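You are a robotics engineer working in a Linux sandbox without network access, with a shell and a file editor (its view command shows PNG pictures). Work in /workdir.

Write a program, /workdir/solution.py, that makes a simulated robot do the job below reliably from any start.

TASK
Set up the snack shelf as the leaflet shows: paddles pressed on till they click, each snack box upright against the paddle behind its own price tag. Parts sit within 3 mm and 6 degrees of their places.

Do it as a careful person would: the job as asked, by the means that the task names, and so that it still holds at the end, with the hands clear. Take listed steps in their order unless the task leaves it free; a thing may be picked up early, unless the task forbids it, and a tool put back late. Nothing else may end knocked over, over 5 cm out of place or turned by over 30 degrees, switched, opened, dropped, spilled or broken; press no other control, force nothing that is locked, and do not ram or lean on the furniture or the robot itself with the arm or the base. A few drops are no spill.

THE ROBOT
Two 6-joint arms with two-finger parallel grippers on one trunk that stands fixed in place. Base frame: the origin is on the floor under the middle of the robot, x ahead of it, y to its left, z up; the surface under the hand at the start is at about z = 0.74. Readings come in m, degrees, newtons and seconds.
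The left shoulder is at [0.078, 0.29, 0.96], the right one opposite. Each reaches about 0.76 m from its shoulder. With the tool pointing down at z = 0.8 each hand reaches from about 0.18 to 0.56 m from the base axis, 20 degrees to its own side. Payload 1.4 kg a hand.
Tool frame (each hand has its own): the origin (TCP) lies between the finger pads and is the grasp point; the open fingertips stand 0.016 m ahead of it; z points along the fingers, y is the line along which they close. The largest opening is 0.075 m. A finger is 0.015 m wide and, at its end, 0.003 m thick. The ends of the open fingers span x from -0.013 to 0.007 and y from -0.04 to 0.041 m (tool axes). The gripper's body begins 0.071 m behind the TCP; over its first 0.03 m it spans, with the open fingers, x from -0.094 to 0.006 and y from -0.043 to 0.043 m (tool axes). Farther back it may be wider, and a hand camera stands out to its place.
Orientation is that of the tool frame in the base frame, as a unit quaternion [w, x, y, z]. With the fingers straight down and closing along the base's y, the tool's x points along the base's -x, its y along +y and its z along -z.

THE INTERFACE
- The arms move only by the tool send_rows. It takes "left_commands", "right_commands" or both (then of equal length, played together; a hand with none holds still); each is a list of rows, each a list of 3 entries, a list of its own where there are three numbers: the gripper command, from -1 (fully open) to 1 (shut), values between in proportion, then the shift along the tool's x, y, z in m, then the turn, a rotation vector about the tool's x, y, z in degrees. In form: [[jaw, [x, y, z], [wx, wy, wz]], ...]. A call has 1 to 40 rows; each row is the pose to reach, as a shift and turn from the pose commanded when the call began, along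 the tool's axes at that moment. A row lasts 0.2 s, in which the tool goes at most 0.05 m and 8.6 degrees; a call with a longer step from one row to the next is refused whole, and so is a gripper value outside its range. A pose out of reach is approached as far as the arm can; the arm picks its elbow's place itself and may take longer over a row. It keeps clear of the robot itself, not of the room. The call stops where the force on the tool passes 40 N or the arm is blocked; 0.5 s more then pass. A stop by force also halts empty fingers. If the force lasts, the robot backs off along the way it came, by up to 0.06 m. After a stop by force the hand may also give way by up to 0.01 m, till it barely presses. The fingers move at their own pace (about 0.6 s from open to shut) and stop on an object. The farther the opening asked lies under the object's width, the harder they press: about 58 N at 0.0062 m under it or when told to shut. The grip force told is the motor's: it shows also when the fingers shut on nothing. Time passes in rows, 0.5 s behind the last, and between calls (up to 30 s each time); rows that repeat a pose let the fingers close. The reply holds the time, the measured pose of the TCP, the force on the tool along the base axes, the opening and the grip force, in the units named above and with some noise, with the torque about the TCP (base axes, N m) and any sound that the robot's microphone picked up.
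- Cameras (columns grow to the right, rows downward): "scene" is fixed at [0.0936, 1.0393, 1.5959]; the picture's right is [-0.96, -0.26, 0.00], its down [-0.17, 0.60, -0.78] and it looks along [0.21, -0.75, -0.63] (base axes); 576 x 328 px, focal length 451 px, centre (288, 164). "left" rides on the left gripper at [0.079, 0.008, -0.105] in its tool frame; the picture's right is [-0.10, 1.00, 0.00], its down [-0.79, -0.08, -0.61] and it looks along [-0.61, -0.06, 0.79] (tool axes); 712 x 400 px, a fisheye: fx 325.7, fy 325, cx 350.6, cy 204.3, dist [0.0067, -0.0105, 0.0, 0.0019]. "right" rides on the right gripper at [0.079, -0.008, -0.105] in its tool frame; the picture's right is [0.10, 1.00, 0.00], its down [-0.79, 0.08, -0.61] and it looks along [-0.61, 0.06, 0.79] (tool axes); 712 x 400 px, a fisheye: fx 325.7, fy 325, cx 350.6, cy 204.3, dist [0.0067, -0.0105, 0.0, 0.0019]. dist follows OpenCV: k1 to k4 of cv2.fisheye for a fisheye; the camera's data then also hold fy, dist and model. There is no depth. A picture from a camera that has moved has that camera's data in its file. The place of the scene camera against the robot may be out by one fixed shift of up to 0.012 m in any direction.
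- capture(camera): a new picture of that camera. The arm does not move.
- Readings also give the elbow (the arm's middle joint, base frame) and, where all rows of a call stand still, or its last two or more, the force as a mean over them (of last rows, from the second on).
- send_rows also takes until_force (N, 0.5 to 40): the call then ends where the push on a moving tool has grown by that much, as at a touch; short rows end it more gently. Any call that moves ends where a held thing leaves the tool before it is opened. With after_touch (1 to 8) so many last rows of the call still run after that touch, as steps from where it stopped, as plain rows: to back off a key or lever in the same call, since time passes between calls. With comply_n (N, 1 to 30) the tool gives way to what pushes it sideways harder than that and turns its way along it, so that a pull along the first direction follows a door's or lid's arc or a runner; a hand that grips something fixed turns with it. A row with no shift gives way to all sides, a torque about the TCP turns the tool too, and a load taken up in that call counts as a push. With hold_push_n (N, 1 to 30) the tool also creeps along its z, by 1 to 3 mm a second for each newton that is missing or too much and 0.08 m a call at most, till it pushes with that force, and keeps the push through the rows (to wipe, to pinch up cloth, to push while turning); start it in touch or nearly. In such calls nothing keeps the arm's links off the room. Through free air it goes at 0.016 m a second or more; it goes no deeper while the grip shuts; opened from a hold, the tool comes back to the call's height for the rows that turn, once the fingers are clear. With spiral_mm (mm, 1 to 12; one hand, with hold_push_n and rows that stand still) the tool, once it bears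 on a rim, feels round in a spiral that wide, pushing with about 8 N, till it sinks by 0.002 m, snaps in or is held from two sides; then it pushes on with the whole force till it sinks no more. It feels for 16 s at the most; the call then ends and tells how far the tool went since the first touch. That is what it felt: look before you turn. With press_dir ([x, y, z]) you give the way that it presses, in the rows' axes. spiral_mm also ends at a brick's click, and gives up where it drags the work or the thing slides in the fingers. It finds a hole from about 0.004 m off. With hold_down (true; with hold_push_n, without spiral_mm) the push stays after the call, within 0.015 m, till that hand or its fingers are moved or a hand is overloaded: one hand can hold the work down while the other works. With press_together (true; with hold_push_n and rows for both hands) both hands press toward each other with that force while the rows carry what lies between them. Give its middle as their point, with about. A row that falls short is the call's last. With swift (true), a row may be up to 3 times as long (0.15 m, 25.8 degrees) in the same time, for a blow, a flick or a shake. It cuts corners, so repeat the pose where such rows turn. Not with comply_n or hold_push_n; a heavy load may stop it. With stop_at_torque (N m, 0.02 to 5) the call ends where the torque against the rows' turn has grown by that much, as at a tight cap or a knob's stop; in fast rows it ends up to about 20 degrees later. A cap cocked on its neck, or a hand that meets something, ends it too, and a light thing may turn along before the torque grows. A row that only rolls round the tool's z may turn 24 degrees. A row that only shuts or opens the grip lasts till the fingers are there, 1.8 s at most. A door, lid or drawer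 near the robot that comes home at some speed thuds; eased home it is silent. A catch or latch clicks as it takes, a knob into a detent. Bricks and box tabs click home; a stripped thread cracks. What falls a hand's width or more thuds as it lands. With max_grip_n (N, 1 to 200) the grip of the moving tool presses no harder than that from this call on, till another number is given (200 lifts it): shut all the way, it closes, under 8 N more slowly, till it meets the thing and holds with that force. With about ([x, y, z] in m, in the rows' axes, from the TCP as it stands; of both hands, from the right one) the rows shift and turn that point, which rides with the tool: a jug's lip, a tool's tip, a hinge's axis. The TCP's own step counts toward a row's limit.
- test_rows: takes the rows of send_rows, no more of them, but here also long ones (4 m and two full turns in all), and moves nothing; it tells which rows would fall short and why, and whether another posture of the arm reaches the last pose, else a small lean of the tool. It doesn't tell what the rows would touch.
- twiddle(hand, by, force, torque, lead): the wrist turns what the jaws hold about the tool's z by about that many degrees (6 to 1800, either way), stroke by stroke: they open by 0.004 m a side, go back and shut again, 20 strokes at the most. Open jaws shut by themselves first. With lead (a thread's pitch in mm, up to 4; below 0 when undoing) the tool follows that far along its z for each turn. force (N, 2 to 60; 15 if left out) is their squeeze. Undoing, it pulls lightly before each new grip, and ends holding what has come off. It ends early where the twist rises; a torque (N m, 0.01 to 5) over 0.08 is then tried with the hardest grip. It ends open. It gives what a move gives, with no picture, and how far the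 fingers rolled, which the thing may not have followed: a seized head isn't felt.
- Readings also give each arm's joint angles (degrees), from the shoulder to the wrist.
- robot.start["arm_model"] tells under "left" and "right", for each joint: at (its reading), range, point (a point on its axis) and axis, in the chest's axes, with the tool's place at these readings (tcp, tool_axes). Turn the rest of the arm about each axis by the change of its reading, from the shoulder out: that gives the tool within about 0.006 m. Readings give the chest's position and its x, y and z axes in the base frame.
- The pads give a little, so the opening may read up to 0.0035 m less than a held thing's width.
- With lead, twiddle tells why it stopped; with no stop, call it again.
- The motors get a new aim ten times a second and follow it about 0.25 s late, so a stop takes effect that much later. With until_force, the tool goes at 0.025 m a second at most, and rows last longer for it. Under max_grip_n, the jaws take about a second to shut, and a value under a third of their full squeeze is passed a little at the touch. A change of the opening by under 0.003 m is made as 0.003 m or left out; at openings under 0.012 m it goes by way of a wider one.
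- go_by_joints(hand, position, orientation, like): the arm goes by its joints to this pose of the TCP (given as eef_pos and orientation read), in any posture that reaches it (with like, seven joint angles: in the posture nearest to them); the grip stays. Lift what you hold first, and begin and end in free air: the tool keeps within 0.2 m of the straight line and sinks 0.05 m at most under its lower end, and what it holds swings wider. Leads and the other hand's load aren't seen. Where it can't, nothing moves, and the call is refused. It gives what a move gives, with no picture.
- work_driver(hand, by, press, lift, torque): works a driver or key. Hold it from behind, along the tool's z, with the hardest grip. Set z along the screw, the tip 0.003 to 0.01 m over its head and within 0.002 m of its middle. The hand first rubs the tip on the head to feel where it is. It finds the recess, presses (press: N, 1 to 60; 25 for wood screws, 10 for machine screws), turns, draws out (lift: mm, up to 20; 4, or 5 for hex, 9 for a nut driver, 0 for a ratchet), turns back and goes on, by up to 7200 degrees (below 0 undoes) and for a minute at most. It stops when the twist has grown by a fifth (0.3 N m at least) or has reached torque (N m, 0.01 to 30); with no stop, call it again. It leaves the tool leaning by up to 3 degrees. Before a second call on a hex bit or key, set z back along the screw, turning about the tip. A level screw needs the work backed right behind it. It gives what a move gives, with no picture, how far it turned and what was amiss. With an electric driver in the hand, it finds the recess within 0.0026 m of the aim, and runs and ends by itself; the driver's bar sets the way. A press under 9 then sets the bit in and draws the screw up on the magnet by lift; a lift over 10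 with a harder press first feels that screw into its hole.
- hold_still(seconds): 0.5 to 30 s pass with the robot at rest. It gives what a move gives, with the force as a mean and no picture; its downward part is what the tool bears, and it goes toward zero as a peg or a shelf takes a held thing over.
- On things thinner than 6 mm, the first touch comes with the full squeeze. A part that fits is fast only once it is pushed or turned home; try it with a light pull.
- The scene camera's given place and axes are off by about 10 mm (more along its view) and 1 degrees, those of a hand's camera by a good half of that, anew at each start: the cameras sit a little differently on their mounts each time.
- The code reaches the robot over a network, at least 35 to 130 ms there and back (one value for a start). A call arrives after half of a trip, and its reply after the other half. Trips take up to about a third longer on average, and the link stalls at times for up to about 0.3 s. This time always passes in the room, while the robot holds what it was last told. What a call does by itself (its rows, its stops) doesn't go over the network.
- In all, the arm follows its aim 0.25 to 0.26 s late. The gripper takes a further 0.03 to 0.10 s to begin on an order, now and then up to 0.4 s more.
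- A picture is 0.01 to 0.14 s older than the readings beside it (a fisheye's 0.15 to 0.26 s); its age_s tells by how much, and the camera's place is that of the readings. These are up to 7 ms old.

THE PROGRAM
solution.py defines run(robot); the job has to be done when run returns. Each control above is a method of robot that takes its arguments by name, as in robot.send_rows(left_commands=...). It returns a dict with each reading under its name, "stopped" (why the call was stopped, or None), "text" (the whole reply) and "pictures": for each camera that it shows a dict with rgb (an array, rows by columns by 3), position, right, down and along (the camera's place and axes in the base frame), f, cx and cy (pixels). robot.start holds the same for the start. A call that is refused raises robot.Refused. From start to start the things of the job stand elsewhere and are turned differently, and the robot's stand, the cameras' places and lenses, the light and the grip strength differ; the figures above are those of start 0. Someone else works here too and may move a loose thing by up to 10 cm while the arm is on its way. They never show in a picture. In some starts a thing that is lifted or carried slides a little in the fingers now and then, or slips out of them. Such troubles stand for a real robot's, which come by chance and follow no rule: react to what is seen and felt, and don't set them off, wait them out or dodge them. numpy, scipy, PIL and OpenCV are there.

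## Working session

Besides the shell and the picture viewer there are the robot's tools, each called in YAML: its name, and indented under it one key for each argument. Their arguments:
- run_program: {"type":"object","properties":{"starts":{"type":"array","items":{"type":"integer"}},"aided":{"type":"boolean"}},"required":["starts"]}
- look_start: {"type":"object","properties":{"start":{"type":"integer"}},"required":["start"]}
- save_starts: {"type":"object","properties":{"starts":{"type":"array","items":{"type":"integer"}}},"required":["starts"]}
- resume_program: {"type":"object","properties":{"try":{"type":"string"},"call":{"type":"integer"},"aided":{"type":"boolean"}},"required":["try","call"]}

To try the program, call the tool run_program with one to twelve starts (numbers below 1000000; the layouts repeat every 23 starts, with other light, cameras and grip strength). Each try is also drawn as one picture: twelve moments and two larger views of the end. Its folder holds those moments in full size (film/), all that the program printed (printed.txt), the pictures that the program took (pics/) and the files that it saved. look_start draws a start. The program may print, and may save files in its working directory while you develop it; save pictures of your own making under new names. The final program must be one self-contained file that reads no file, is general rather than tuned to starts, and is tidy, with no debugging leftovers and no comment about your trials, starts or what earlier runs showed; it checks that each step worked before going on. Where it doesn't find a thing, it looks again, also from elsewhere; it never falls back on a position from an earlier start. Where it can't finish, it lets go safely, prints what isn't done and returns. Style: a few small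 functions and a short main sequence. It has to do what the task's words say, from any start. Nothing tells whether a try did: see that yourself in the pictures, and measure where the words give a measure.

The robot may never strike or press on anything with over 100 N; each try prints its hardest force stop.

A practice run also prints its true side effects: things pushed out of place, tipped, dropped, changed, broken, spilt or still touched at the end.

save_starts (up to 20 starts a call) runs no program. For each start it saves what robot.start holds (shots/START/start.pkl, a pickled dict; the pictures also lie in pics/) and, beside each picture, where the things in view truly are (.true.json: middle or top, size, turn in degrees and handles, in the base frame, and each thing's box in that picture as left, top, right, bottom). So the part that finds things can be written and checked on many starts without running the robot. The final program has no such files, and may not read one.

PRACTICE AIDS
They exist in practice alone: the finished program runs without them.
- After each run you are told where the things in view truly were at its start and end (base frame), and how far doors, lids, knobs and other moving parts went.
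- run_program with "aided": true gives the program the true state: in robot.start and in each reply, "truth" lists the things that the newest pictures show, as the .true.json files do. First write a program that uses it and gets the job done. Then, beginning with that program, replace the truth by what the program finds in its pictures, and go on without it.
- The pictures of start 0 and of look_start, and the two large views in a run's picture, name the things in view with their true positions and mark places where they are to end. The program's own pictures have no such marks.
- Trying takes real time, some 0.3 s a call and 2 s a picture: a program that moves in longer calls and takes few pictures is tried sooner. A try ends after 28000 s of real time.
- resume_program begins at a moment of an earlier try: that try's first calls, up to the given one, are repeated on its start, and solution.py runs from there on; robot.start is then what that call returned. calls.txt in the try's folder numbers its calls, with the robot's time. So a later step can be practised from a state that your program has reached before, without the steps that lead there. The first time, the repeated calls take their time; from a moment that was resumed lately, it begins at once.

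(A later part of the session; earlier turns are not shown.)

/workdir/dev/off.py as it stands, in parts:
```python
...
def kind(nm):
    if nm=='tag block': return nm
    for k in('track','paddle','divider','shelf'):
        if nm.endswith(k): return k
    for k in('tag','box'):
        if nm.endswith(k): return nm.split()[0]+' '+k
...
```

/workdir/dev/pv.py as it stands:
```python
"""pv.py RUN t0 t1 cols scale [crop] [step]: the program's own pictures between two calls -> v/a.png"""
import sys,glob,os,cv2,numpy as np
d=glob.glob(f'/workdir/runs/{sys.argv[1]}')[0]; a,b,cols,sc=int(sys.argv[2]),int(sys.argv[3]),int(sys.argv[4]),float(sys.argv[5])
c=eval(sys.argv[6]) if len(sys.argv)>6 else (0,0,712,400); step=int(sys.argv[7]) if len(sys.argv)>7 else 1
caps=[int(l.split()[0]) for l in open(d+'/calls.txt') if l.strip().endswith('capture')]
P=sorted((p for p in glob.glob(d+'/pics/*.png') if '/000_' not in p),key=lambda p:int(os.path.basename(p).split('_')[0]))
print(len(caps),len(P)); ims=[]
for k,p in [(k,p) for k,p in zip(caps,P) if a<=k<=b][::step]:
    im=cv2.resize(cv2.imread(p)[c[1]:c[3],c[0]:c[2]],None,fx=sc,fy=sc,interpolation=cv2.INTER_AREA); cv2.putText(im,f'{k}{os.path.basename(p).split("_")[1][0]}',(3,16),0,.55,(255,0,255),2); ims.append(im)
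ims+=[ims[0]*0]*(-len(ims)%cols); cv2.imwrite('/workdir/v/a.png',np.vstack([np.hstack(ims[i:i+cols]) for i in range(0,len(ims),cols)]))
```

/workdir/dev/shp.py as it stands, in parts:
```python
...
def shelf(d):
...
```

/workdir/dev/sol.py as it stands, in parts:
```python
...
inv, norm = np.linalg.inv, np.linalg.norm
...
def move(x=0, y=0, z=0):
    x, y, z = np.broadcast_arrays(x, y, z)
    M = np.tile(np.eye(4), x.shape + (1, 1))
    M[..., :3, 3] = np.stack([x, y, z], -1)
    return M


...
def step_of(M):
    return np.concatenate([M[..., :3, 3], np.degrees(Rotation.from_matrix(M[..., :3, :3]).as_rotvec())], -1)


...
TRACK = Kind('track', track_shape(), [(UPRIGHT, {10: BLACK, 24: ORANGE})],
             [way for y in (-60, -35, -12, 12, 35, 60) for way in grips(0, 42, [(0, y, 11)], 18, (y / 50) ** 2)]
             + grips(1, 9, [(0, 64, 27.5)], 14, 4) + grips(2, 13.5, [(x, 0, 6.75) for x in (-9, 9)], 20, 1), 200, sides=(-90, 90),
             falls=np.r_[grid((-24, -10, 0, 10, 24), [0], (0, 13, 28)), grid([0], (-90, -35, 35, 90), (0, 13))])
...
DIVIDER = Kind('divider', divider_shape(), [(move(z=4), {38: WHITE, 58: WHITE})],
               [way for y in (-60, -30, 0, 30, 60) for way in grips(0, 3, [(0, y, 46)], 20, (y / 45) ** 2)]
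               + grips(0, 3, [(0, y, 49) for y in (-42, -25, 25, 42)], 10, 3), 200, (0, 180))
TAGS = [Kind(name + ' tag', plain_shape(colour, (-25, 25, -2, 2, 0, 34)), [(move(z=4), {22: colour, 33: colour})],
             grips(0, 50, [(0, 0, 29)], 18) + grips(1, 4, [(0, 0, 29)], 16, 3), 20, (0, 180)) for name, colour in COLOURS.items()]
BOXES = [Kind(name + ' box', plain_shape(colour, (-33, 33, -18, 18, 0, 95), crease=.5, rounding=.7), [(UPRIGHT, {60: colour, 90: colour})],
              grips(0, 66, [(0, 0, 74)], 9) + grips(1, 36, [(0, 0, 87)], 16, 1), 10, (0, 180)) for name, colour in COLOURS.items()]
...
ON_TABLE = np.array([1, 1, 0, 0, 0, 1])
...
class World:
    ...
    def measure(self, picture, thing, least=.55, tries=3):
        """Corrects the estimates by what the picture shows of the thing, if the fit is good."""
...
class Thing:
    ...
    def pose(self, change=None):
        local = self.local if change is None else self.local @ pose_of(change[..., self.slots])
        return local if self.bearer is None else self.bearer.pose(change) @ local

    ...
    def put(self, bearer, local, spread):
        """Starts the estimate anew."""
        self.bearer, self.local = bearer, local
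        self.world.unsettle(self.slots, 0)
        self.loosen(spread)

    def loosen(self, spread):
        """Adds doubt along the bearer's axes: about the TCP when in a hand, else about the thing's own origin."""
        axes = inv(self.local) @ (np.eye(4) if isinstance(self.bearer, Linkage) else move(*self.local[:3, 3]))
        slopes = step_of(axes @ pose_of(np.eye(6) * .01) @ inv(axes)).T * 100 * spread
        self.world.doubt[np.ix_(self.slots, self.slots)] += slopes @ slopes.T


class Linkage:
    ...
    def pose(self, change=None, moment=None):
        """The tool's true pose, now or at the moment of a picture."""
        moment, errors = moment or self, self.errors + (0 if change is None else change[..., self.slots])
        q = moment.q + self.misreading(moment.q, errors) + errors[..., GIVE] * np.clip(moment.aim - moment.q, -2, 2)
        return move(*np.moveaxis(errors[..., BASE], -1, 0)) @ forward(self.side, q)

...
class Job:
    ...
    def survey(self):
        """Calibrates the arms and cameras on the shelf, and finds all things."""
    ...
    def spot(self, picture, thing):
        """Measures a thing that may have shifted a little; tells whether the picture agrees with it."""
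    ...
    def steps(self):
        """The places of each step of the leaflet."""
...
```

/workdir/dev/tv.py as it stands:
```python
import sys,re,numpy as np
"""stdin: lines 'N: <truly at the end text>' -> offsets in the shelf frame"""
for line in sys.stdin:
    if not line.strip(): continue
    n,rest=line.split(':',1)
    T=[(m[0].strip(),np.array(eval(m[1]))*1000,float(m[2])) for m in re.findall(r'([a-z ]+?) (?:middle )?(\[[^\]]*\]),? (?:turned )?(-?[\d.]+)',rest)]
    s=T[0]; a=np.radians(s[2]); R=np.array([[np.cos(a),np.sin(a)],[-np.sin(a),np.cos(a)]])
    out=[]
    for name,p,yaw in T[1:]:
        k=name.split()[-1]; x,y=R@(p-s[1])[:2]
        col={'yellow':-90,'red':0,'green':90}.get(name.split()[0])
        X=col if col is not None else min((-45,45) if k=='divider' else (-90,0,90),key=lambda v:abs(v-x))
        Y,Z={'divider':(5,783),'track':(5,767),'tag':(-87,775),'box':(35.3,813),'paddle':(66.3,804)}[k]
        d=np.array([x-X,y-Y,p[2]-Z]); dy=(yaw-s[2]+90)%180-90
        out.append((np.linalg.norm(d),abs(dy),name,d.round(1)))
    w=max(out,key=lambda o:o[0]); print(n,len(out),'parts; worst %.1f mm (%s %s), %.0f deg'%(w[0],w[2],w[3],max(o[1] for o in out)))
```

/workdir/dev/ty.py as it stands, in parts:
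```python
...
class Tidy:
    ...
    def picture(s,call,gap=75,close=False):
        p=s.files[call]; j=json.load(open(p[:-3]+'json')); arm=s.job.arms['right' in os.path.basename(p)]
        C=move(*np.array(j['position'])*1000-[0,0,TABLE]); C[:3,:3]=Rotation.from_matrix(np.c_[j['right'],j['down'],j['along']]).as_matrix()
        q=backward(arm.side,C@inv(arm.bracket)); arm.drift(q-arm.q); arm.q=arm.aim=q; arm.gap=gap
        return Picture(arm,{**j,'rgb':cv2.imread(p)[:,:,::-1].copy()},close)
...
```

View /workdir/v/a.png

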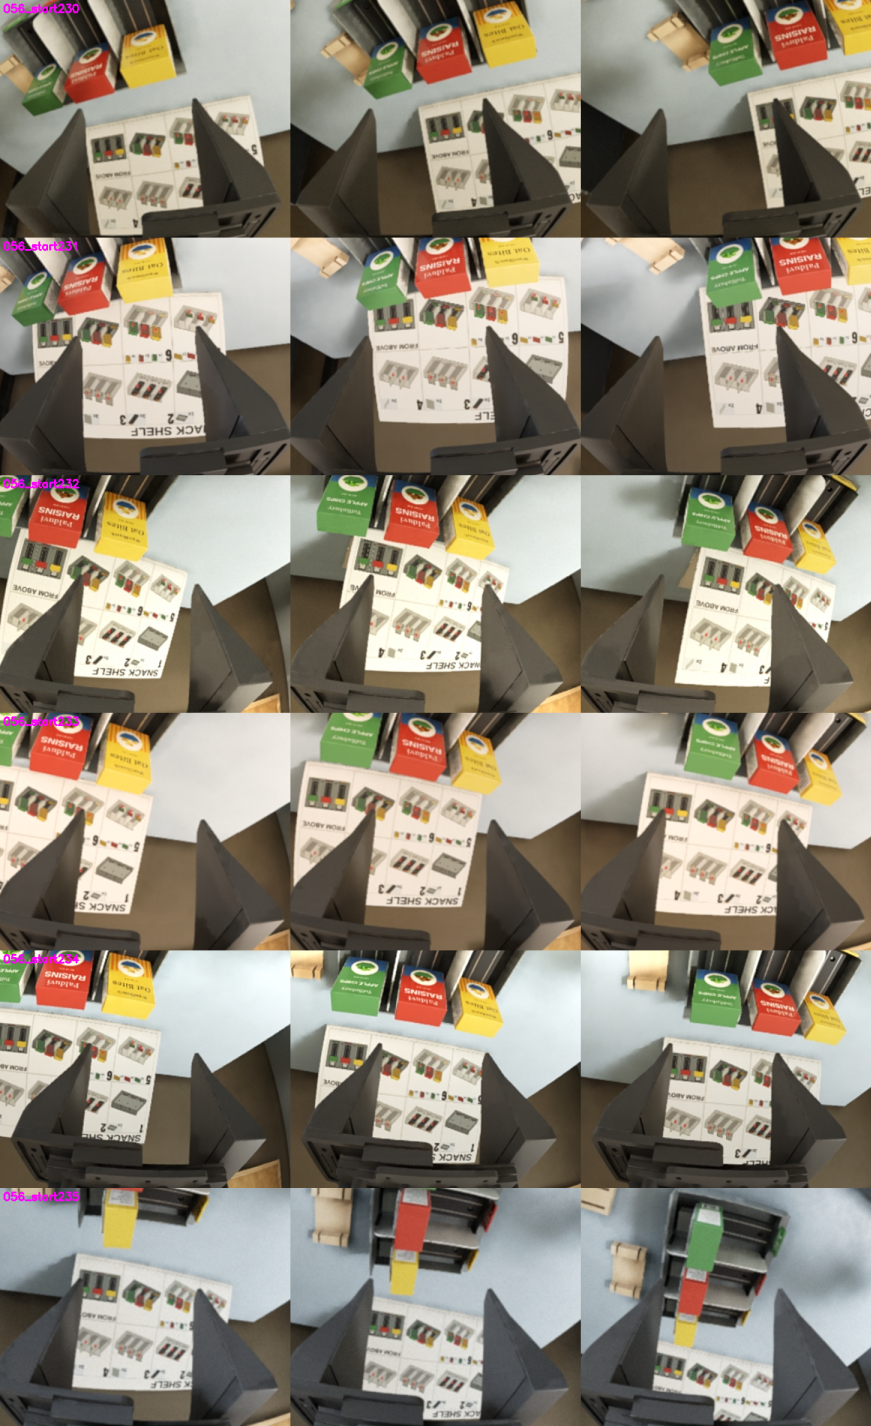

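save_starts:
  starts: [231,228,221,235,225,230]

```text
shots/231: start.pkl, pics/000_scene.true.json, pics/000_right.true.json, pics/000_left.true.json
shots/228: start.pkl, pics/000_scene.true.json, pics/000_right.true.json, pics/000_left.true.json
shots/221: start.pkl, pics/000_scene.true.json, pics/000_right.true.json, pics/000_left.true.json
shots/235: start.pkl, pics/000_scene.true.json, pics/000_right.true.json, pics/000_left.true.json
shots/225: start.pkl, pics/000_scene.true.json, pics/000_right.true.json, pics/000_left.true.json
shots/230: start.pkl, pics/000_scene.true.json, pics/000_right.true.json, pics/000_left.true.json
```

```bash
cd /workdir; cat > /tmp/t.py <<'EOF'
from ty import *
import sol,sys
sol.log=lambda *a: None
for run in sys.argv[1:]:
    T=Tidy(run); P=T.survey(False); job=T.job; S=job.steps(); w=job.world; del P
    for goals in S:
        used=[]
        for g in goals:
            t=[t for t in job.stock[g.kind] if t not in used][0]; used.append(t); t.put(g.bearer,g.local,g.free*1.5+.35); t.known=True
    boxes=[job.stock[k][0] for k in BOXES]; job.shelf.loosen(ON_TABLE)
    for c in list(T.files)[-3:]:
        p=T.picture(c,75,True)
        for t in [t for t in w.things if t.kind in (TRACK,DIVIDER,*TAGS)]: w.measure(p,t,.75,1)
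        job.spot(p,job.shelf)
        for t in boxes: job.spot(p,t)
    print(run,*[f'{t.kind.name} {step_of(inv(g.pose()@move(z=47))@t.pose()@move(z=47))[[0,1,3,5]]} sd {np.sqrt(np.diag(w.doubt)[t.slots[:2]])};' for g,t in zip(S[4],boxes)],flush=True)
EOF
(dev/py /tmp/t.py 056_start231 053_start221 055_start225 & dev/py /tmp/t.py 055_start228 056_start235 056_start230; wait)
```

```text
056_start231 yellow box [ 0.3  0.7 -0.3  0.2] sd [0.3 0.3]; red box [-1.5  0.6 -0.3  0.1] sd [0.3 0.3]; green box [ 1.4 -0.2  0.2  0.8] sd [0.4 0.3];
055_start228 yellow box [ 2.4  0.3 -0.1  0. ] sd [0.3 0.3]; red box [ 0.8  0.1  0.  -0.6] sd [0.3 0.3]; green box [ 0.   0.5 -0.1  0.7] sd [0.4 0.3];
053_start221 yellow box [0.7 0.1 0.2 0.4] sd [0.3 0.3]; red box [-1.5 -0.7  0.4  1.2] sd [0.3 0.3]; green box [-1.1 -0.   0.2  0.8] sd [0.4 0.3];
056_start235 yellow box [ 1.1 -0.1  0.1  0.4] sd [0.7 0.3]; red box [ 0.7 -0.2  0.2 -0.8] sd [0.6 0.3]; green box [-0.8 -0.2  0.1  0.6] sd [0.6 0.3];
055_start225 yellow box [-0.5 -0.5  0.2  1.1] sd [0.4 0.3]; red box [ 0.1  1.1  2.  -1.5] sd [0.5 0.8]; green box [ 0.8 -0.8  0.5 -0.2] sd [0.5 0.3];
056_start230 yellow box [0.  0.5 0.  1. ] sd [0.3 0.3]; red box [-0.5  0.2 -0.   0.3] sd [0.4 0.3]; green box [-0.4  0.1  0.   0.7] sd [0.5 0.3];
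```

```bash
cd /workdir; sed -i 's/g.free\*1.5+.35)/ON_TABLE*2.5*g.free.any()+.35)/' /tmp/t.py; (dev/py /tmp/t.py 056_start231 053_start221 055_start225 & dev/py /tmp/t.py 055_start228 056_start235 056_start230; wait)
```

```text
056_start231 yellow box [ 0.3  2.8  0.  -0.1] sd [0.3 0.6]; red box [-0.9  2.5  0.2  0.1] sd [0.4 0.5]; green box [1.4 0.3 0.1 0.7] sd [0.4 0.5];
055_start228 yellow box [2.4 1.3 0.1 0. ] sd [0.3 0.6]; red box [1.1 0.9 0.2 0.1] sd [0.3 0.5]; green box [0.4 1.5 0.1 0.5] sd [0.4 0.5];
053_start221 yellow box [0.7 0.1 0.3 0.4] sd [0.3 0.5]; red box [-1.6 -1.1  0.2  1.4] sd [0.3 0.4]; green box [-1.1  0.   0.3  0.8] sd [0.4 0.5];
056_start235 yellow box [ 1.1 -0.3  0.   0.5] sd [0.7 0.6]; red box [ 0.8 -0.4  0.1 -0.8] sd [0.6 0.5]; green box [-0.8 -0.6 -0.   0.5] sd [0.6 0.6];
055_start225 yellow box [-0.8 -2.8 -0.   1.2] sd [0.3 0.6]; red box [ 0.6 -2.2  0.3 -0.6] sd [0.6 0.9]; green box [ 0.4 -4.7  0.2 -0.1] sd [0.6 0.6];
056_start230 yellow box [0.3 1.9 0.2 0.7] sd [0.4 0.5]; red box [-0.1  1.4  0.2  0.2] sd [0.4 0.4]; green box [0.1 0.7 0.1 0.5] sd [0.5 0.5];
```

run_program:
  starts: [236,237,238,239,240,241,242]

```text
start 236: the program ran to its end; ended at 966 s after 418 calls; force stops 0; side effects: none; picture: runs/058_start236/film.png
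truly, at the start (base frame, m): spare snack shelf middle [0.518, -0.01, 0.775], turned -86.0 degrees; lane divider middle [0.488, -0.236, 0.775], turned -118.0 degrees; lane divider middle [0.467, -0.275, 0.775], turned -118.0 degrees; pusher track middle [0.335, -0.059, 0.755], turned 164.0 degrees; yellow price tag middle [0.476, -0.368, 0.761], turned -81.0 degrees; yellow oat bites box middle [0.363, 0.383, 0.787], turned -79.0 degrees; pusher track middle [0.289, 0.193, 0.755], turned -55.0 degrees; red price tag middle [0.405, -0.38, 0.761], turned -81.0 degrees; red raisins box middle [0.498, 0.348, 0.787], turned -178.0 degrees; pusher track middle [0.508, 0.22, 0.755], turned -127.0 degrees; green price tag middle [0.44, -0.374, 0.761], turned -81.0 degrees; green apple chips box middle [0.429, -0.472, 0.787], turned -111.0 degrees; pusher paddle middle [0.699, -0.398, 0.777], turned -57.0 degrees; pusher paddle middle [0.602, -0.318, 0.777], turned -77.0 degrees; pusher paddle middle [0.59, -0.494, 0.777], turned -117.0 degrees; tag block middle [0.44, -0.374, 0.747], turned -81.0 degrees
truly, at the end (base frame, m): spare snack shelf middle [0.518, -0.01, 0.775], turned -86.0 degrees; lane divider middle [0.526, -0.054, 0.783], turned -86.0 degrees; lane divider middle [0.52, 0.035, 0.783], turned -86.0 degrees; pusher track middle [0.517, 0.08, 0.767], turned -86.0 degrees; yellow price tag middle [0.425, 0.074, 0.775], turned -86.0 degrees; yellow oat bites box middle [0.547, 0.081, 0.813], turned -87.0 degrees; pusher track middle [0.529, -0.1, 0.767], turned -86.0 degrees; red price tag middle [0.431, -0.016, 0.775], turned -86.0 degrees; red raisins box middle [0.553, -0.008, 0.813], turned 94.0 degrees; pusher track middle [0.523, -0.01, 0.767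], turned -87.0 degrees; green price tag middle [0.436, -0.106, 0.775], turned -86.0 degrees; green apple chips box middle [0.559, -0.098, 0.813], turned -87.0 degrees; pusher paddle middle [0.578, 0.084, 0.804], turned -87.0 degrees; tag block middle [0.439, -0.373, 0.747], turned -81.0 degrees; divider rack middle [0.476, -0.257, 0.75], turned -28.0 degrees
The shelf is set up.

start 237: the program ran to its end; ended at 907 s after 414 calls; force stops 0; side effects: none; picture: runs/058_start237/film.png
truly, at the start (base frame, m): spare snack shelf middle [0.461, 0.107, 0.775], turned -96.0 degrees; lane divider middle [0.508, -0.087, 0.775], turned -77.0 degrees; lane divider middle [0.518, -0.13, 0.775], turned -77.0 degrees; pusher track middle [0.347, 0.353, 0.755], turned 112.0 degrees; yellow price tag middle [0.509, -0.221, 0.761], turned -84.0 degrees; yellow oat bites box middle [0.357, 0.539, 0.787], turned -82.0 degrees; pusher track middle [0.581, 0.358, 0.755], turned 82.0 degrees; red price tag middle [0.438, -0.228, 0.761], turned -84.0 degrees; red raisins box middle [0.527, 0.568, 0.787], turned -5.0 degrees; pusher track middle [0.565, 0.481, 0.755], turned 101.0 degrees; green price tag middle [0.474, -0.224, 0.761], turned -84.0 degrees; green apple chips box middle [0.341, -0.278, 0.787], turned -123.0 degrees; pusher paddle middle [0.676, -0.269, 0.753], turned 137.0 degrees; pusher paddle middle [0.589, -0.224, 0.777], turned -73.0 degrees; pusher paddle middle [0.543, -0.36, 0.753], turned 143.0 degrees; tag block middle [0.474, -0.224, 0.747], turned -84.0 degrees
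truly, at the end (base frame, m): spare snack shelf middle [0.461, 0.107, 0.775], turned -96.0 degrees; lane divider middle [0.508, -0.087, 0.775], turned -77.0 degrees; lane divider middle [0.518, -0.13, 0.775], turned -77.0 degrees; pusher track middle [0.457, 0.018, 0.767], turned -95.0 degrees; yellow oat bites box middle [0.357, 0.539, 0.787], turned -82.0 degrees; pusher track middle [0.475, 0.196, 0.767], turned -96.0 degrees; red price tag middle [0.438, -0.228, 0.761], turned -84.0 degrees; red raisins box middle [0.527, 0.568, 0.787], turned -5.0 degrees; pusher track middle [0.466, 0.107, 0.767], turned -95.0 degrees; green apple chips box middle [0.341, -0.278, 0.787], turned -123.0 degrees; pusher paddle middle [0.758, -0.246, 0.753], turned 139.0 degrees; pusher paddle middle [0.535, 0.19, 0.804], turned -95.0 degrees; pusher paddle middle [0.518, 0.012, 0.804], turned -95.0 degrees; tag block middle [0.474, -0.224, 0.747], turned -84.0 degrees
truly, parts that move: deposit bin drawer slides from 0 (shut) to 260 (open) mm: 0 at the start, 0 to 0 on the way, 0 at the end
Not in place: paddle, divider, divider, yellow tag, red tag, green tag, yellow box, red box, green box

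start 238: the program ran to its end; ended at 985 s after 433 calls; force stops 0; side effects: none; picture: runs/058_start238/film.png
truly, at the start (base frame, m): spare snack shelf middle [0.471, -0.111, 0.775], turned -95.0 degrees; lane divider middle [0.52, -0.299, 0.775], turned -84.0 degrees; lane divider middle [0.525, -0.343, 0.775], turned -84.0 degrees; pusher track middle [0.278, -0.102, 0.755], turned 174.0 degrees; yellow price tag middle [0.386, -0.365, 0.761], turned -80.0 degrees; yellow oat bites box middle [0.428, 0.352, 0.787], turned -118.0 degrees; pusher track middle [0.502, 0.119, 0.755], turned 75.0 degrees; red price tag middle [0.315, -0.377, 0.761], turned -80.0 degrees; red raisins box middle [0.517, 0.341, 0.787], turned -107.0 degrees; pusher track middle [0.435, 0.218, 0.755], turned -74.0 degrees; green price tag middle [0.351, -0.371, 0.761], turned -80.0 degrees; green apple chips box middle [0.452, -0.527, 0.787], turned -159.0 degrees; pusher paddle middle [0.66, -0.442, 0.753], turned -68.0 degrees; pusher paddle middle [0.551, -0.42, 0.777], turned -59.0 degrees; pusher paddle middle [0.494, -0.446, 0.777], turned -88.0 degrees; tag block middle [0.351, -0.371, 0.747], turned -80.0 degrees
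truly, at the end (base frame, m): spare snack shelf middle [0.471, -0.111, 0.775], turned -95.0 degrees; lane divider middle [0.481, -0.068, 0.783], turned -95.0 degrees; lane divider middle [0.473, -0.157, 0.783], turned -95.0 degrees; pusher track middle [0.477, -0.112, 0.767], turned -95.0 degrees; yellow price tag middle [0.392, -0.015, 0.775], turned -95.0 degrees; yellow oat bites box middle [0.514, -0.024, 0.813], turned -95.0 degrees; pusher track middle [0.484, -0.023, 0.767], turned -95.0 degrees; red price tag middle [0.384, -0.105, 0.775], turned -95.0 degrees; red raisins box middle [0.507, -0.115, 0.813], turned -95.0 degrees; pusher track middle [0.469, -0.202, 0.767], turned -95.0 degrees; green price tag middle [0.377, -0.195, 0.775], turned -95.0 degrees; green apple chips box middle [0.499, -0.205, 0.813], turned -95.0 degrees; pusher paddle middle [0.53, -0.207, 0.804], turned -95.0 degrees; tag block middle [0.35, -0.37, 0.747], turned -81.0 degrees; divider rack middle [0.522, -0.32, 0.75], turned 6.0 degrees
The shelf is set up.

start 239: the program ran to its end; ended at 1514 s after 660 calls; force stops 0; side effects: none; picture: runs/058_start239/film.png
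truly, at the start (base frame, m): spare snack shelf middle [0.493, -0.131, 0.775], turned 5.0 degrees; lane divider middle [0.457, -0.279, 0.775], turned -101.0 degrees; lane divider middle [0.448, -0.322, 0.775], turned -101.0 degrees; pusher track middle [0.318, 0.046, 0.755], turned -88.0 degrees; yellow price tag middle [0.484, -0.409, 0.761], turned -95.0 degrees; yellow oat bites box middle [0.448, 0.293, 0.787], turned -80.0 degrees; pusher track middle [0.581, 0.242, 0.755], turned -172.0 degrees; red price tag middle [0.412, -0.403, 0.761], turned -95.0 degrees; red raisins box middle [0.507, 0.328, 0.787], turned -90.0 degrees; pusher track middle [0.311, 0.209, 0.755], turned 7.0 degrees; green price tag middle [0.448, -0.406, 0.761], turned -95.0 degrees; green apple chips box middle [0.428, -0.542, 0.787], turned -60.0 degrees; pusher paddle middle [0.637, -0.305, 0.753], turned 37.0 degrees; pusher paddle middle [0.541, -0.402, 0.753], turned 1.0 degrees; pusher paddle middle [0.529, -0.505, 0.777], turned -109.0 degrees; tag block middle [0.448, -0.406, 0.747], turned -95.0 degrees
truly, at the end (base frame, m): spare snack shelf middle [0.493, -0.131, 0.775], turned 5.0 degrees; lane divider middle [0.537, -0.122, 0.783], turned 5.0 degrees; lane divider middle [0.447, -0.13, 0.783], turned -175.0 degrees; pusher track middle [0.582, -0.118, 0.767], turned 6.0 degrees; yellow price tag middle [0.41, -0.226, 0.775], turned -175.0 degrees; yellow oat bites box middle [0.4, -0.104, 0.813], turned -175.0 degrees; pusher track middle [0.403, -0.133, 0.767], turned 5.0 degrees; red price tag middle [0.5, -0.219, 0.775], turned -175.0 degrees; red raisins box middle [0.49, -0.096, 0.813], turned -176.0 degrees; pusher track middle [0.492, -0.126, 0.767],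 turned 5.0 degrees; green price tag middle [0.589, -0.211, 0.775], turned 5.0 degrees; green apple chips box middle [0.578, -0.089, 0.813], turned 5.0 degrees; pusher paddle middle [0.398, -0.073, 0.804], turned 5.0 degrees; pusher paddle middle [0.487, -0.065, 0.804], turned 4.0 degrees; pusher paddle middle [0.576, -0.057, 0.804], turned 4.0 degrees; tag block middle [0.443, -0.405, 0.747], turned -94.0 degrees
The shelf is set up.

start 240: the program ran to its end; ended at 1196 s after 497 calls; force stops 0; side effects: none; picture: runs/058_start240/film.png
truly, at the start (base frame, m): spare snack shelf middle [0.425, 0.123, 0.775], turned -92.0 degrees; lane divider middle [0.497, -0.052, 0.775], turned -86.0 degrees; lane divider middle [0.501, -0.096, 0.775], turned -86.0 degrees; pusher track middle [0.399, 0.372, 0.755], turned 120.0 degrees; yellow price tag middle [0.413, -0.21, 0.761], turned -105.0 degrees; yellow oat bites box middle [0.341, 0.498, 0.787], turned -93.0 degrees; pusher track middle [0.289, 0.624, 0.755], turned 67.0 degrees; red price tag middle [0.343, -0.192, 0.761], turned -105.0 degrees; red raisins box middle [0.424, 0.481, 0.787], turned 173.0 degrees; pusher track middle [0.219, 0.344, 0.755], turned 176.0 degrees; green price tag middle [0.378, -0.201, 0.761], turned -105.0 degrees; green apple chips box middle [0.363, -0.323, 0.787], turned -67.0 degrees; pusher paddle middle [0.685, -0.188, 0.753], turned 177.0 degrees; pusher paddle middle [0.552, -0.214, 0.777], turned -100.0 degrees; pusher paddle middle [0.449, -0.309, 0.777], turned -130.0 degrees; tag block middle [0.378, -0.201, 0.747], turned -105.0 degrees
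truly, at the end (base frame, m): spare snack shelf middle [0.425, 0.123, 0.775], turned -92.0 degrees; lane divider middle [0.432, 0.168, 0.783], turned -92.0 degrees; lane divider middle [0.429, 0.079, 0.783], turned -92.0 degrees; pusher track middle [0.43, 0.123, 0.767], turned -92.0 degrees; yellow price tag middle [0.34, 0.215, 0.775], turned -91.0 degrees; yellow oat bites box middle [0.463, 0.212, 0.813], turned -91.0 degrees; pusher track middle [0.433, 0.213, 0.767], turned -92.0 degrees; red price tag middle [0.337, 0.125, 0.775], turned -92.0 degrees; red raisins box middle [0.46, 0.123, 0.813], turned 89.0 degrees; pusher track middle [0.428, 0.034, 0.767], turned -91.0 degrees; green price tag middle [0.335, 0.035, 0.775], turned -92.0 degrees; green apple chips box middle [0.458, 0.031, 0.813], turned -92.0 degrees; pusher paddle middle [0.489, 0.032, 0.804], turned -92.0 degrees; tag block middle [0.375, -0.206, 0.747], turned -105.0 degrees
The shelf is set up.

start 241: the program ran to its end; ended at 1436 s after 604 calls; force stops 0; side effects: none; picture: runs/058_start241/film.png
truly, at the start (base frame, m): spare snack shelf middle [0.462, -0.104, 0.775], turned 173.0 degrees; lane divider middle [0.597, -0.252, 0.775], turned -91.0 degrees; lane divider middle [0.597, -0.296, 0.775], turned -91.0 degrees; pusher track middle [0.584, 0.065, 0.755], turned 86.0 degrees; yellow price tag middle [0.371, -0.371, 0.761], turned -79.0 degrees; yellow oat bites box middle [0.435, 0.306, 0.787], turned 22.0 degrees; pusher track middle [0.356, 0.178, 0.755], turned 13.0 degrees; red price tag middle [0.3, -0.385, 0.761], turned -79.0 degrees; red raisins box middle [0.507, 0.328, 0.787], turned -90.0 degrees; pusher track middle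 [0.724, 0.248, 0.755], turned 111.0 degrees; green price tag middle [0.336, -0.378, 0.761], turned -79.0 degrees; green apple chips box middle [0.483, -0.397, 0.787], turned -78.0 degrees; pusher paddle middle [0.641, -0.453, 0.777], turned -111.0 degrees; pusher paddle middle [0.561, -0.42, 0.777], turned -62.0 degrees; pusher paddle middle [0.42, -0.528, 0.777], turned -92.0 degrees; tag block middle [0.336, -0.378, 0.747], turned -79.0 degrees
truly, at the end (base frame, m): spare snack shelf middle [0.404, -0.095, 0.775], turned 174.0 degrees; lane divider middle [0.359, -0.095, 0.783], turned -6.0 degrees; lane divider middle [0.448, -0.105, 0.783], turned -6.0 degrees; pusher track middle [0.403, -0.1, 0.767], turned 173.0 degrees; yellow price tag middle [0.503, -0.018, 0.775], turned -6.0 degrees; yellow oat bites box middle [0.49, -0.14, 0.813], turned -6.0 degrees; pusher track middle [0.493, -0.11, 0.767], turned 173.0 degrees; red price tag middle [0.413, -0.008, 0.775], turned -6.0 degrees; red raisins box middle [0.4, -0.13, 0.813], turned 174.0 degrees; pusher track middle [0.314, -0.09, 0.767], turned 174.0 degrees; green price tag middle [0.324, 0.002, 0.775], turned -6.0 degrees; green apple chips box middle [0.312, -0.12, 0.813], turned -6.0 degrees; pusher paddle middle [0.485, -0.171, 0.804], turned 174.0 degrees; pusher paddle middle [0.307, -0.151, 0.804], turned 174.0 degrees; pusher paddle middle [0.396, -0.161, 0.804], turned 174.0 degrees; tag block middle [0.332, -0.376, 0.747], turned -78.0 degrees
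The shelf is set up.

start 242: the program ran to its end; ended at 1333 s after 561 calls; force stops 0; side effects: none; picture: runs/058_start242/film.png
truly, at the start (base frame, m): spare snack shelf middle [0.508, -0.134, 0.775], turned 14.0 degrees; lane divider middle [0.458, -0.298, 0.775], turned -87.0 degrees; lane divider middle [0.461, -0.342, 0.775], turned -87.0 degrees; pusher track middle [0.573, 0.089, 0.755], turned -85.0 degrees; yellow price tag middle [0.399, -0.411, 0.761], turned -84.0 degrees; yellow oat bites box middle [0.412, 0.276, 0.787], turned -83.0 degrees; pusher track middle [0.557, 0.186, 0.755], turned -106.0 degrees; red price tag middle [0.327, -0.419, 0.761], turned -84.0 degrees; red raisins box middle [0.483, 0.299, 0.787], turned 8.0 degrees; pusher track middle [0.459, 0.418, 0.755], turned 76.0 degrees; green price tag middle [0.363, -0.415, 0.761], turned -84.0 degrees; green apple chips box middle [0.421, -0.524, 0.787], turned 41.0 degrees; pusher paddle middle [0.637, -0.388, 0.753], turned 14.0 degrees; pusher paddle middle [0.483, -0.43, 0.777], turned -105.0 degrees; pusher paddle middle [0.522, -0.505, 0.777], turned -77.0 degrees; tag block middle [0.363, -0.415, 0.747], turned -84.0 degrees
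truly, at the end (base frame, m): spare snack shelf middle [0.508, -0.134, 0.775], turned 14.0 degrees; lane divider middle [0.551, -0.118, 0.783], turned -166.0 degrees; lane divider middle [0.463, -0.139, 0.783], turned -166.0 degrees; pusher track middle [0.419, -0.15, 0.767], turned 15.0 degrees; yellow price tag middle [0.441, -0.24, 0.775], turned -166.0 degrees; yellow oat bites box middle [0.414, -0.121, 0.813], turned -166.0 degrees; pusher track middle [0.507, -0.128, 0.767], turned 14.0 degrees; red price tag middle [0.529, -0.218, 0.775], turned -166.0 degrees; red raisins box middle [0.501, -0.1, 0.813], turned 13.0 degrees; pusher track middle [0.595, -0.106, 0.767], turned 14.0 degrees; green price tag middle [0.616, -0.196, 0.775], turned 14.0 degrees; green apple chips box middle [0.584, -0.078, 0.813], turned 13.0 degrees; pusher paddle middle [0.492, -0.069, 0.804], turned 14.0 degrees; pusher paddle middle [0.58, -0.047, 0.804], turned 13.0 degrees; pusher paddle middle [0.404, -0.091, 0.804], turned 14.0 degrees; tag block middle [0.362, -0.414, 0.747], turned -84.0 degrees
The shelf is set up.
```

```bash
cd /workdir; cmp solution.py keep/solution_054.py && echo same; python3 dev/tv.py <<'EOF'
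236: shelf [0.518, -0.01, 0.775] -86; divider [0.526, -0.054, 0.783] -86; divider [0.52, 0.035, 0.783] -86; track [0.517, 0.08, 0.767] -86; yellow tag [0.425, 0.074, 0.775] -86; yellow box [0.547, 0.081, 0.813] -87; track [0.529, -0.1, 0.767] -86; red tag [0.431, -0.016, 0.775] -86; red box [0.553, -0.008, 0.813] 94; track [0.523, -0.01, 0.767] -87; green tag [0.436, -0.106, 0.775] -86; green box [0.559, -0.098, 0.813] -87; paddle [0.578, 0.084, 0.804] -87
238: shelf [0.471, -0.111, 0.775] -95; divider [0.481, -0.068, 0.783] -95; divider [0.473, -0.157, 0.783] -95; track [0.477, -0.112, 0.767] -95; yellow tag [0.392, -0.015, 0.775] -95; yellow box [0.514, -0.024, 0.813] -95; track [0.484, -0.023, 0.767] -95; red tag [0.384, -0.105, 0.775] -95; red box [0.507, -0.115, 0.813] -95; track [0.469, -0.202, 0.767] -95; green tag [0.377, -0.195, 0.775] -95; green box [0.499, -0.205, 0.813] -95; paddle [0.53, -0.207, 0.804] -95
239: shelf [0.493, -0.131, 0.775] 5; divider [0.537, -0.122, 0.783] 5; divider [0.447, -0.13, 0.783] -175; track [0.582, -0.118, 0.767] 6; yellow tag [0.41, -0.226, 0.775] -175; yellow box [0.4, -0.104, 0.813] -175; track [0.403, -0.133, 0.767] 5; red tag [0.5, -0.219, 0.775] -175; red box [0.49, -0.096, 0.813] -176; track [0.492, -0.126, 0.767] 5; green tag [0.589, -0.211, 0.775] 5; green box [0.578, -0.089, 0.813] 5; paddle [0.398, -0.073, 0.804] 5; paddle [0.487, -0.065, 0.804] 4; paddle [0.576, -0.057, 0.804] 4
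240: shelf [0.425, 0.123, 0.775] -92; divider [0.432, 0.168, 0.783] -92; divider [0.429, 0.079, 0.783] -92; track [0.43, 0.123, 0.767] -92; yellow tag [0.34, 0.215, 0.775] -91; yellow box [0.463, 0.212, 0.813] -91; track [0.433, 0.213, 0.767] -92; red tag [0.337, 0.125, 0.775] -92; red box [0.46, 0.123, 0.813] 89; track [0.428, 0.034, 0.767] -91; green tag [0.335, 0.035, 0.775] -92; green box [0.458, 0.031, 0.813] -92; paddle [0.489, 0.032, 0.804] -92
241: shelf [0.404, -0.095, 0.775] 174; divider [0.359, -0.095, 0.783] -6; divider [0.448, -0.105, 0.783] -6; track [0.403, -0.1, 0.767] 173; yellow tag [0.503, -0.018, 0.775] -6; yellow box [0.49, -0.14, 0.813] -6; track [0.493, -0.11, 0.767] 173; red tag [0.413, -0.008, 0.775] -6; red box [0.4, -0.13, 0.813] 174; track [0.314, -0.09, 0.767] 174; green tag [0.324, 0.002, 0.775] -6; green box [0.312, -0.12, 0.813] -6; paddle [0.485, -0.171, 0.804] 174; paddle [0.307, -0.151, 0.804] 174; paddle [0.396, -0.161, 0.804] 174
242: shelf [0.508, -0.134, 0.775] 14; divider [0.551, -0.118, 0.783] -166; divider [0.463, -0.139, 0.783] -166; track [0.419, -0.15, 0.767] 15; yellow tag [0.441, -0.24, 0.775] -166; yellow box [0.414, -0.121, 0.813] -166; track [0.507, -0.128, 0.767] 14; red tag [0.529, -0.218, 0.775] -166; red box [0.501, -0.1, 0.813] 13; track [0.595, -0.106, 0.767] 14; green tag [0.616, -0.196, 0.775] 14; green box [0.584, -0.078, 0.813] 13; paddle [0.492, -0.069, 0.804] 14; paddle [0.58, -0.047, 0.804] 13; paddle [0.404, -0.091, 0.804] 14
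EOF
dev/py pv.py 058_start237 100 414 12 .36 "(140,20,580,400)"
```

```text
same
236 12 parts; worst 1.5 mm (green tag [ 0.  -1.5  0. ]), 1 deg
238 12 parts; worst 2.0 mm (green tag [1.9 0.7 0. ]), 0 deg
239 14 parts; worst 1.9 mm (green box [-1.7 -0.9  0. ]), 1 deg
240 12 parts; worst 1.6 mm (track [-1.2  1.1  0. ]), 1 deg
241 14 parts; worst 1.7 mm (paddle [1.5 0.8 0. ]), 1 deg
242 14 parts; worst 2.8 mm (green box [-2.7  0.7  0. ]), 1 deg
171 171
```

View /workdir/v/a.png

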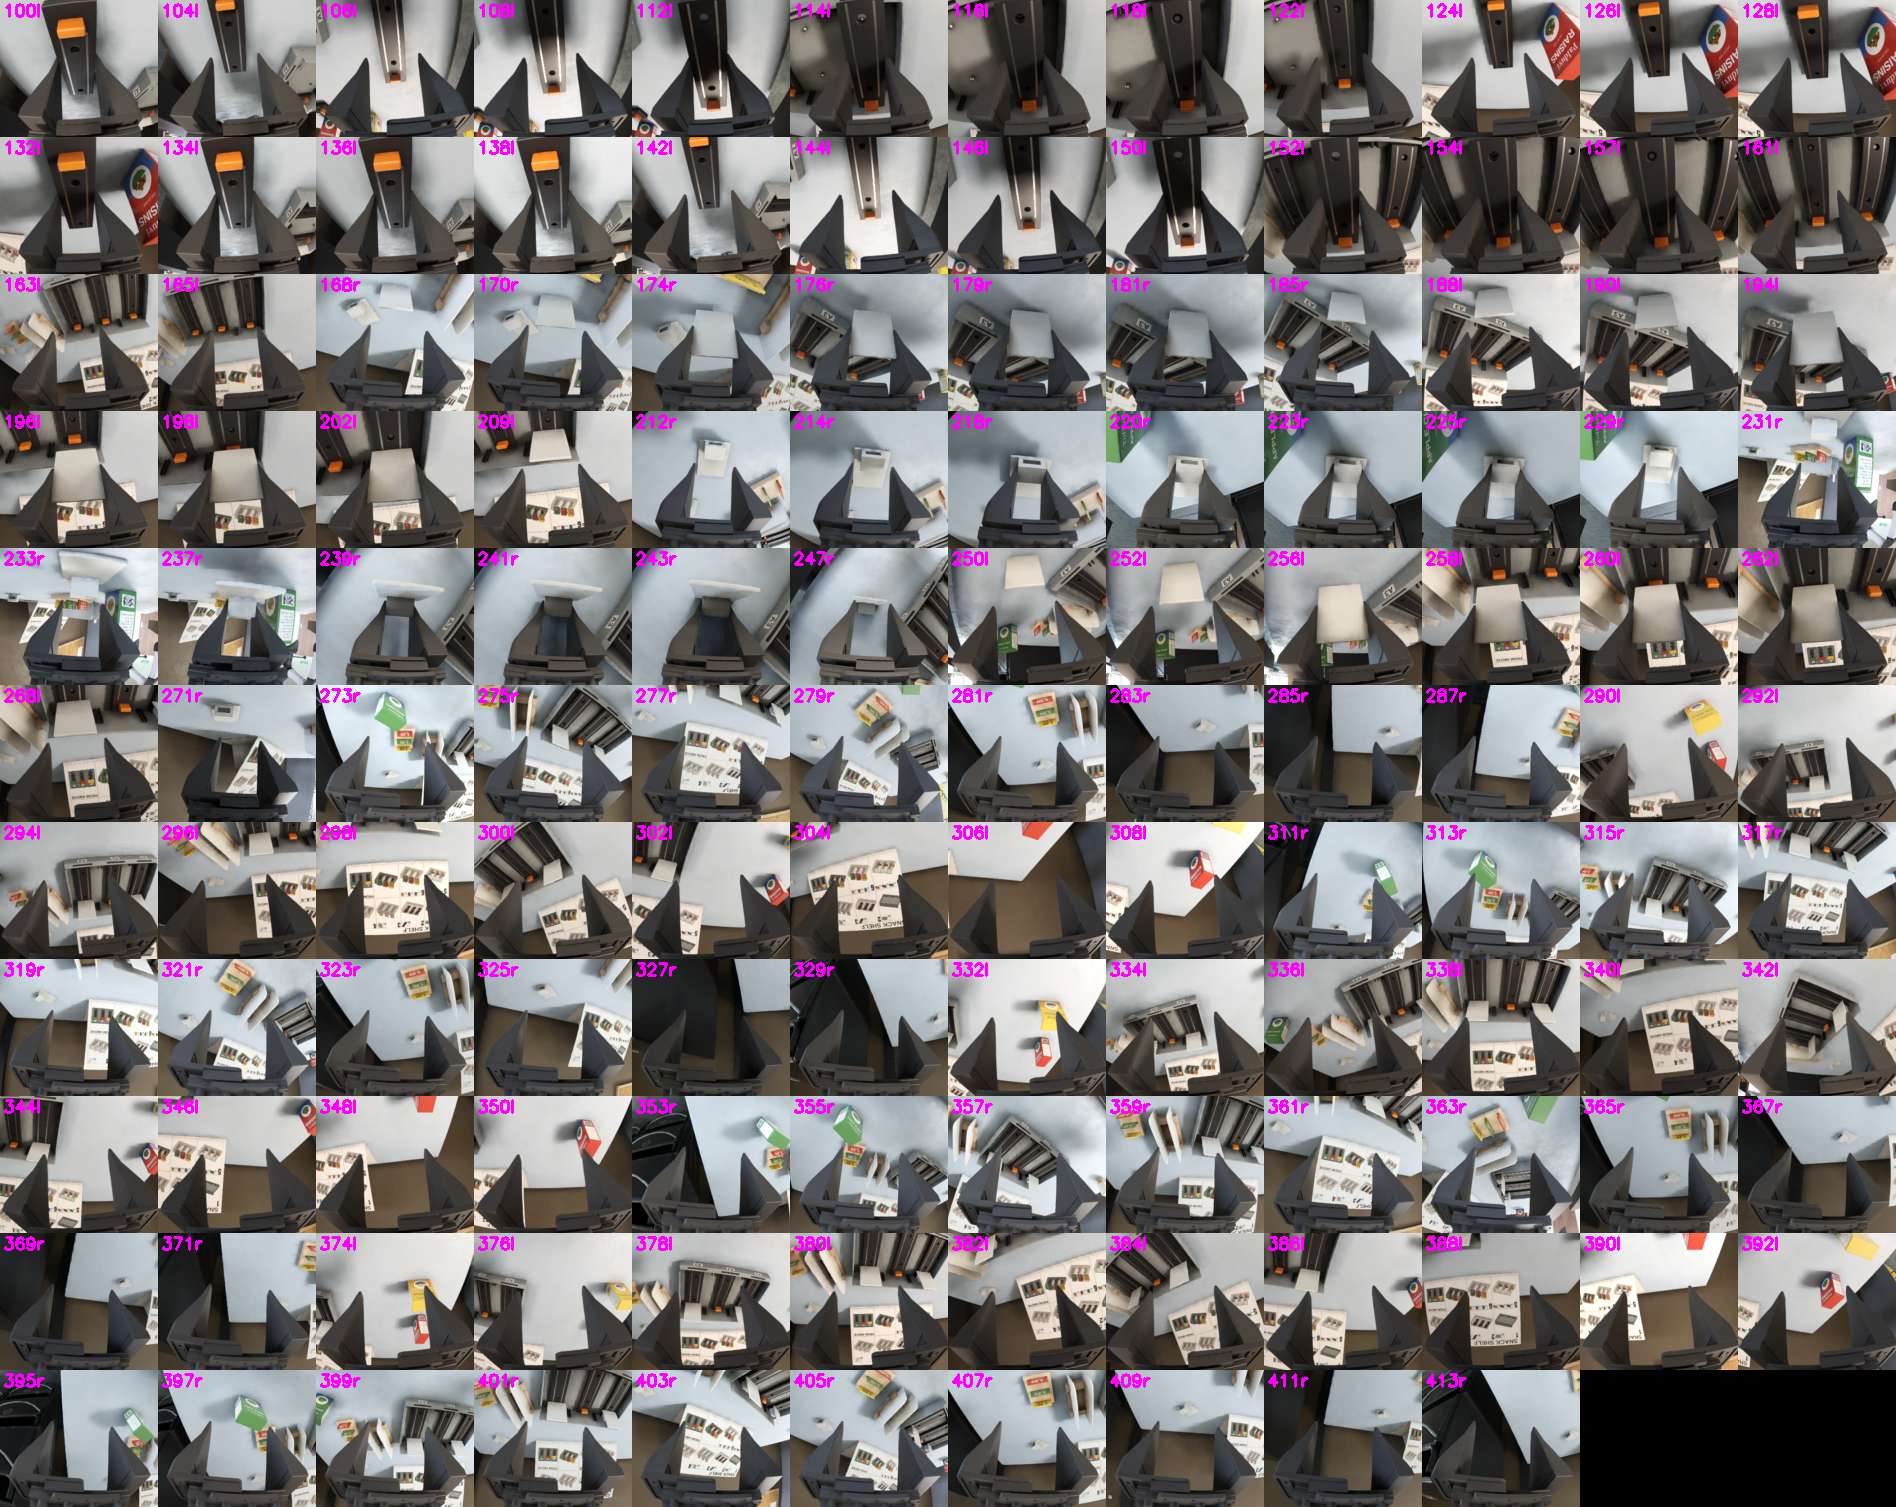

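save_starts:
  starts: [237]

```text
shots/237: start.pkl, pics/000_scene.true.json, pics/000_right.true.json, pics/000_left.true.json
```

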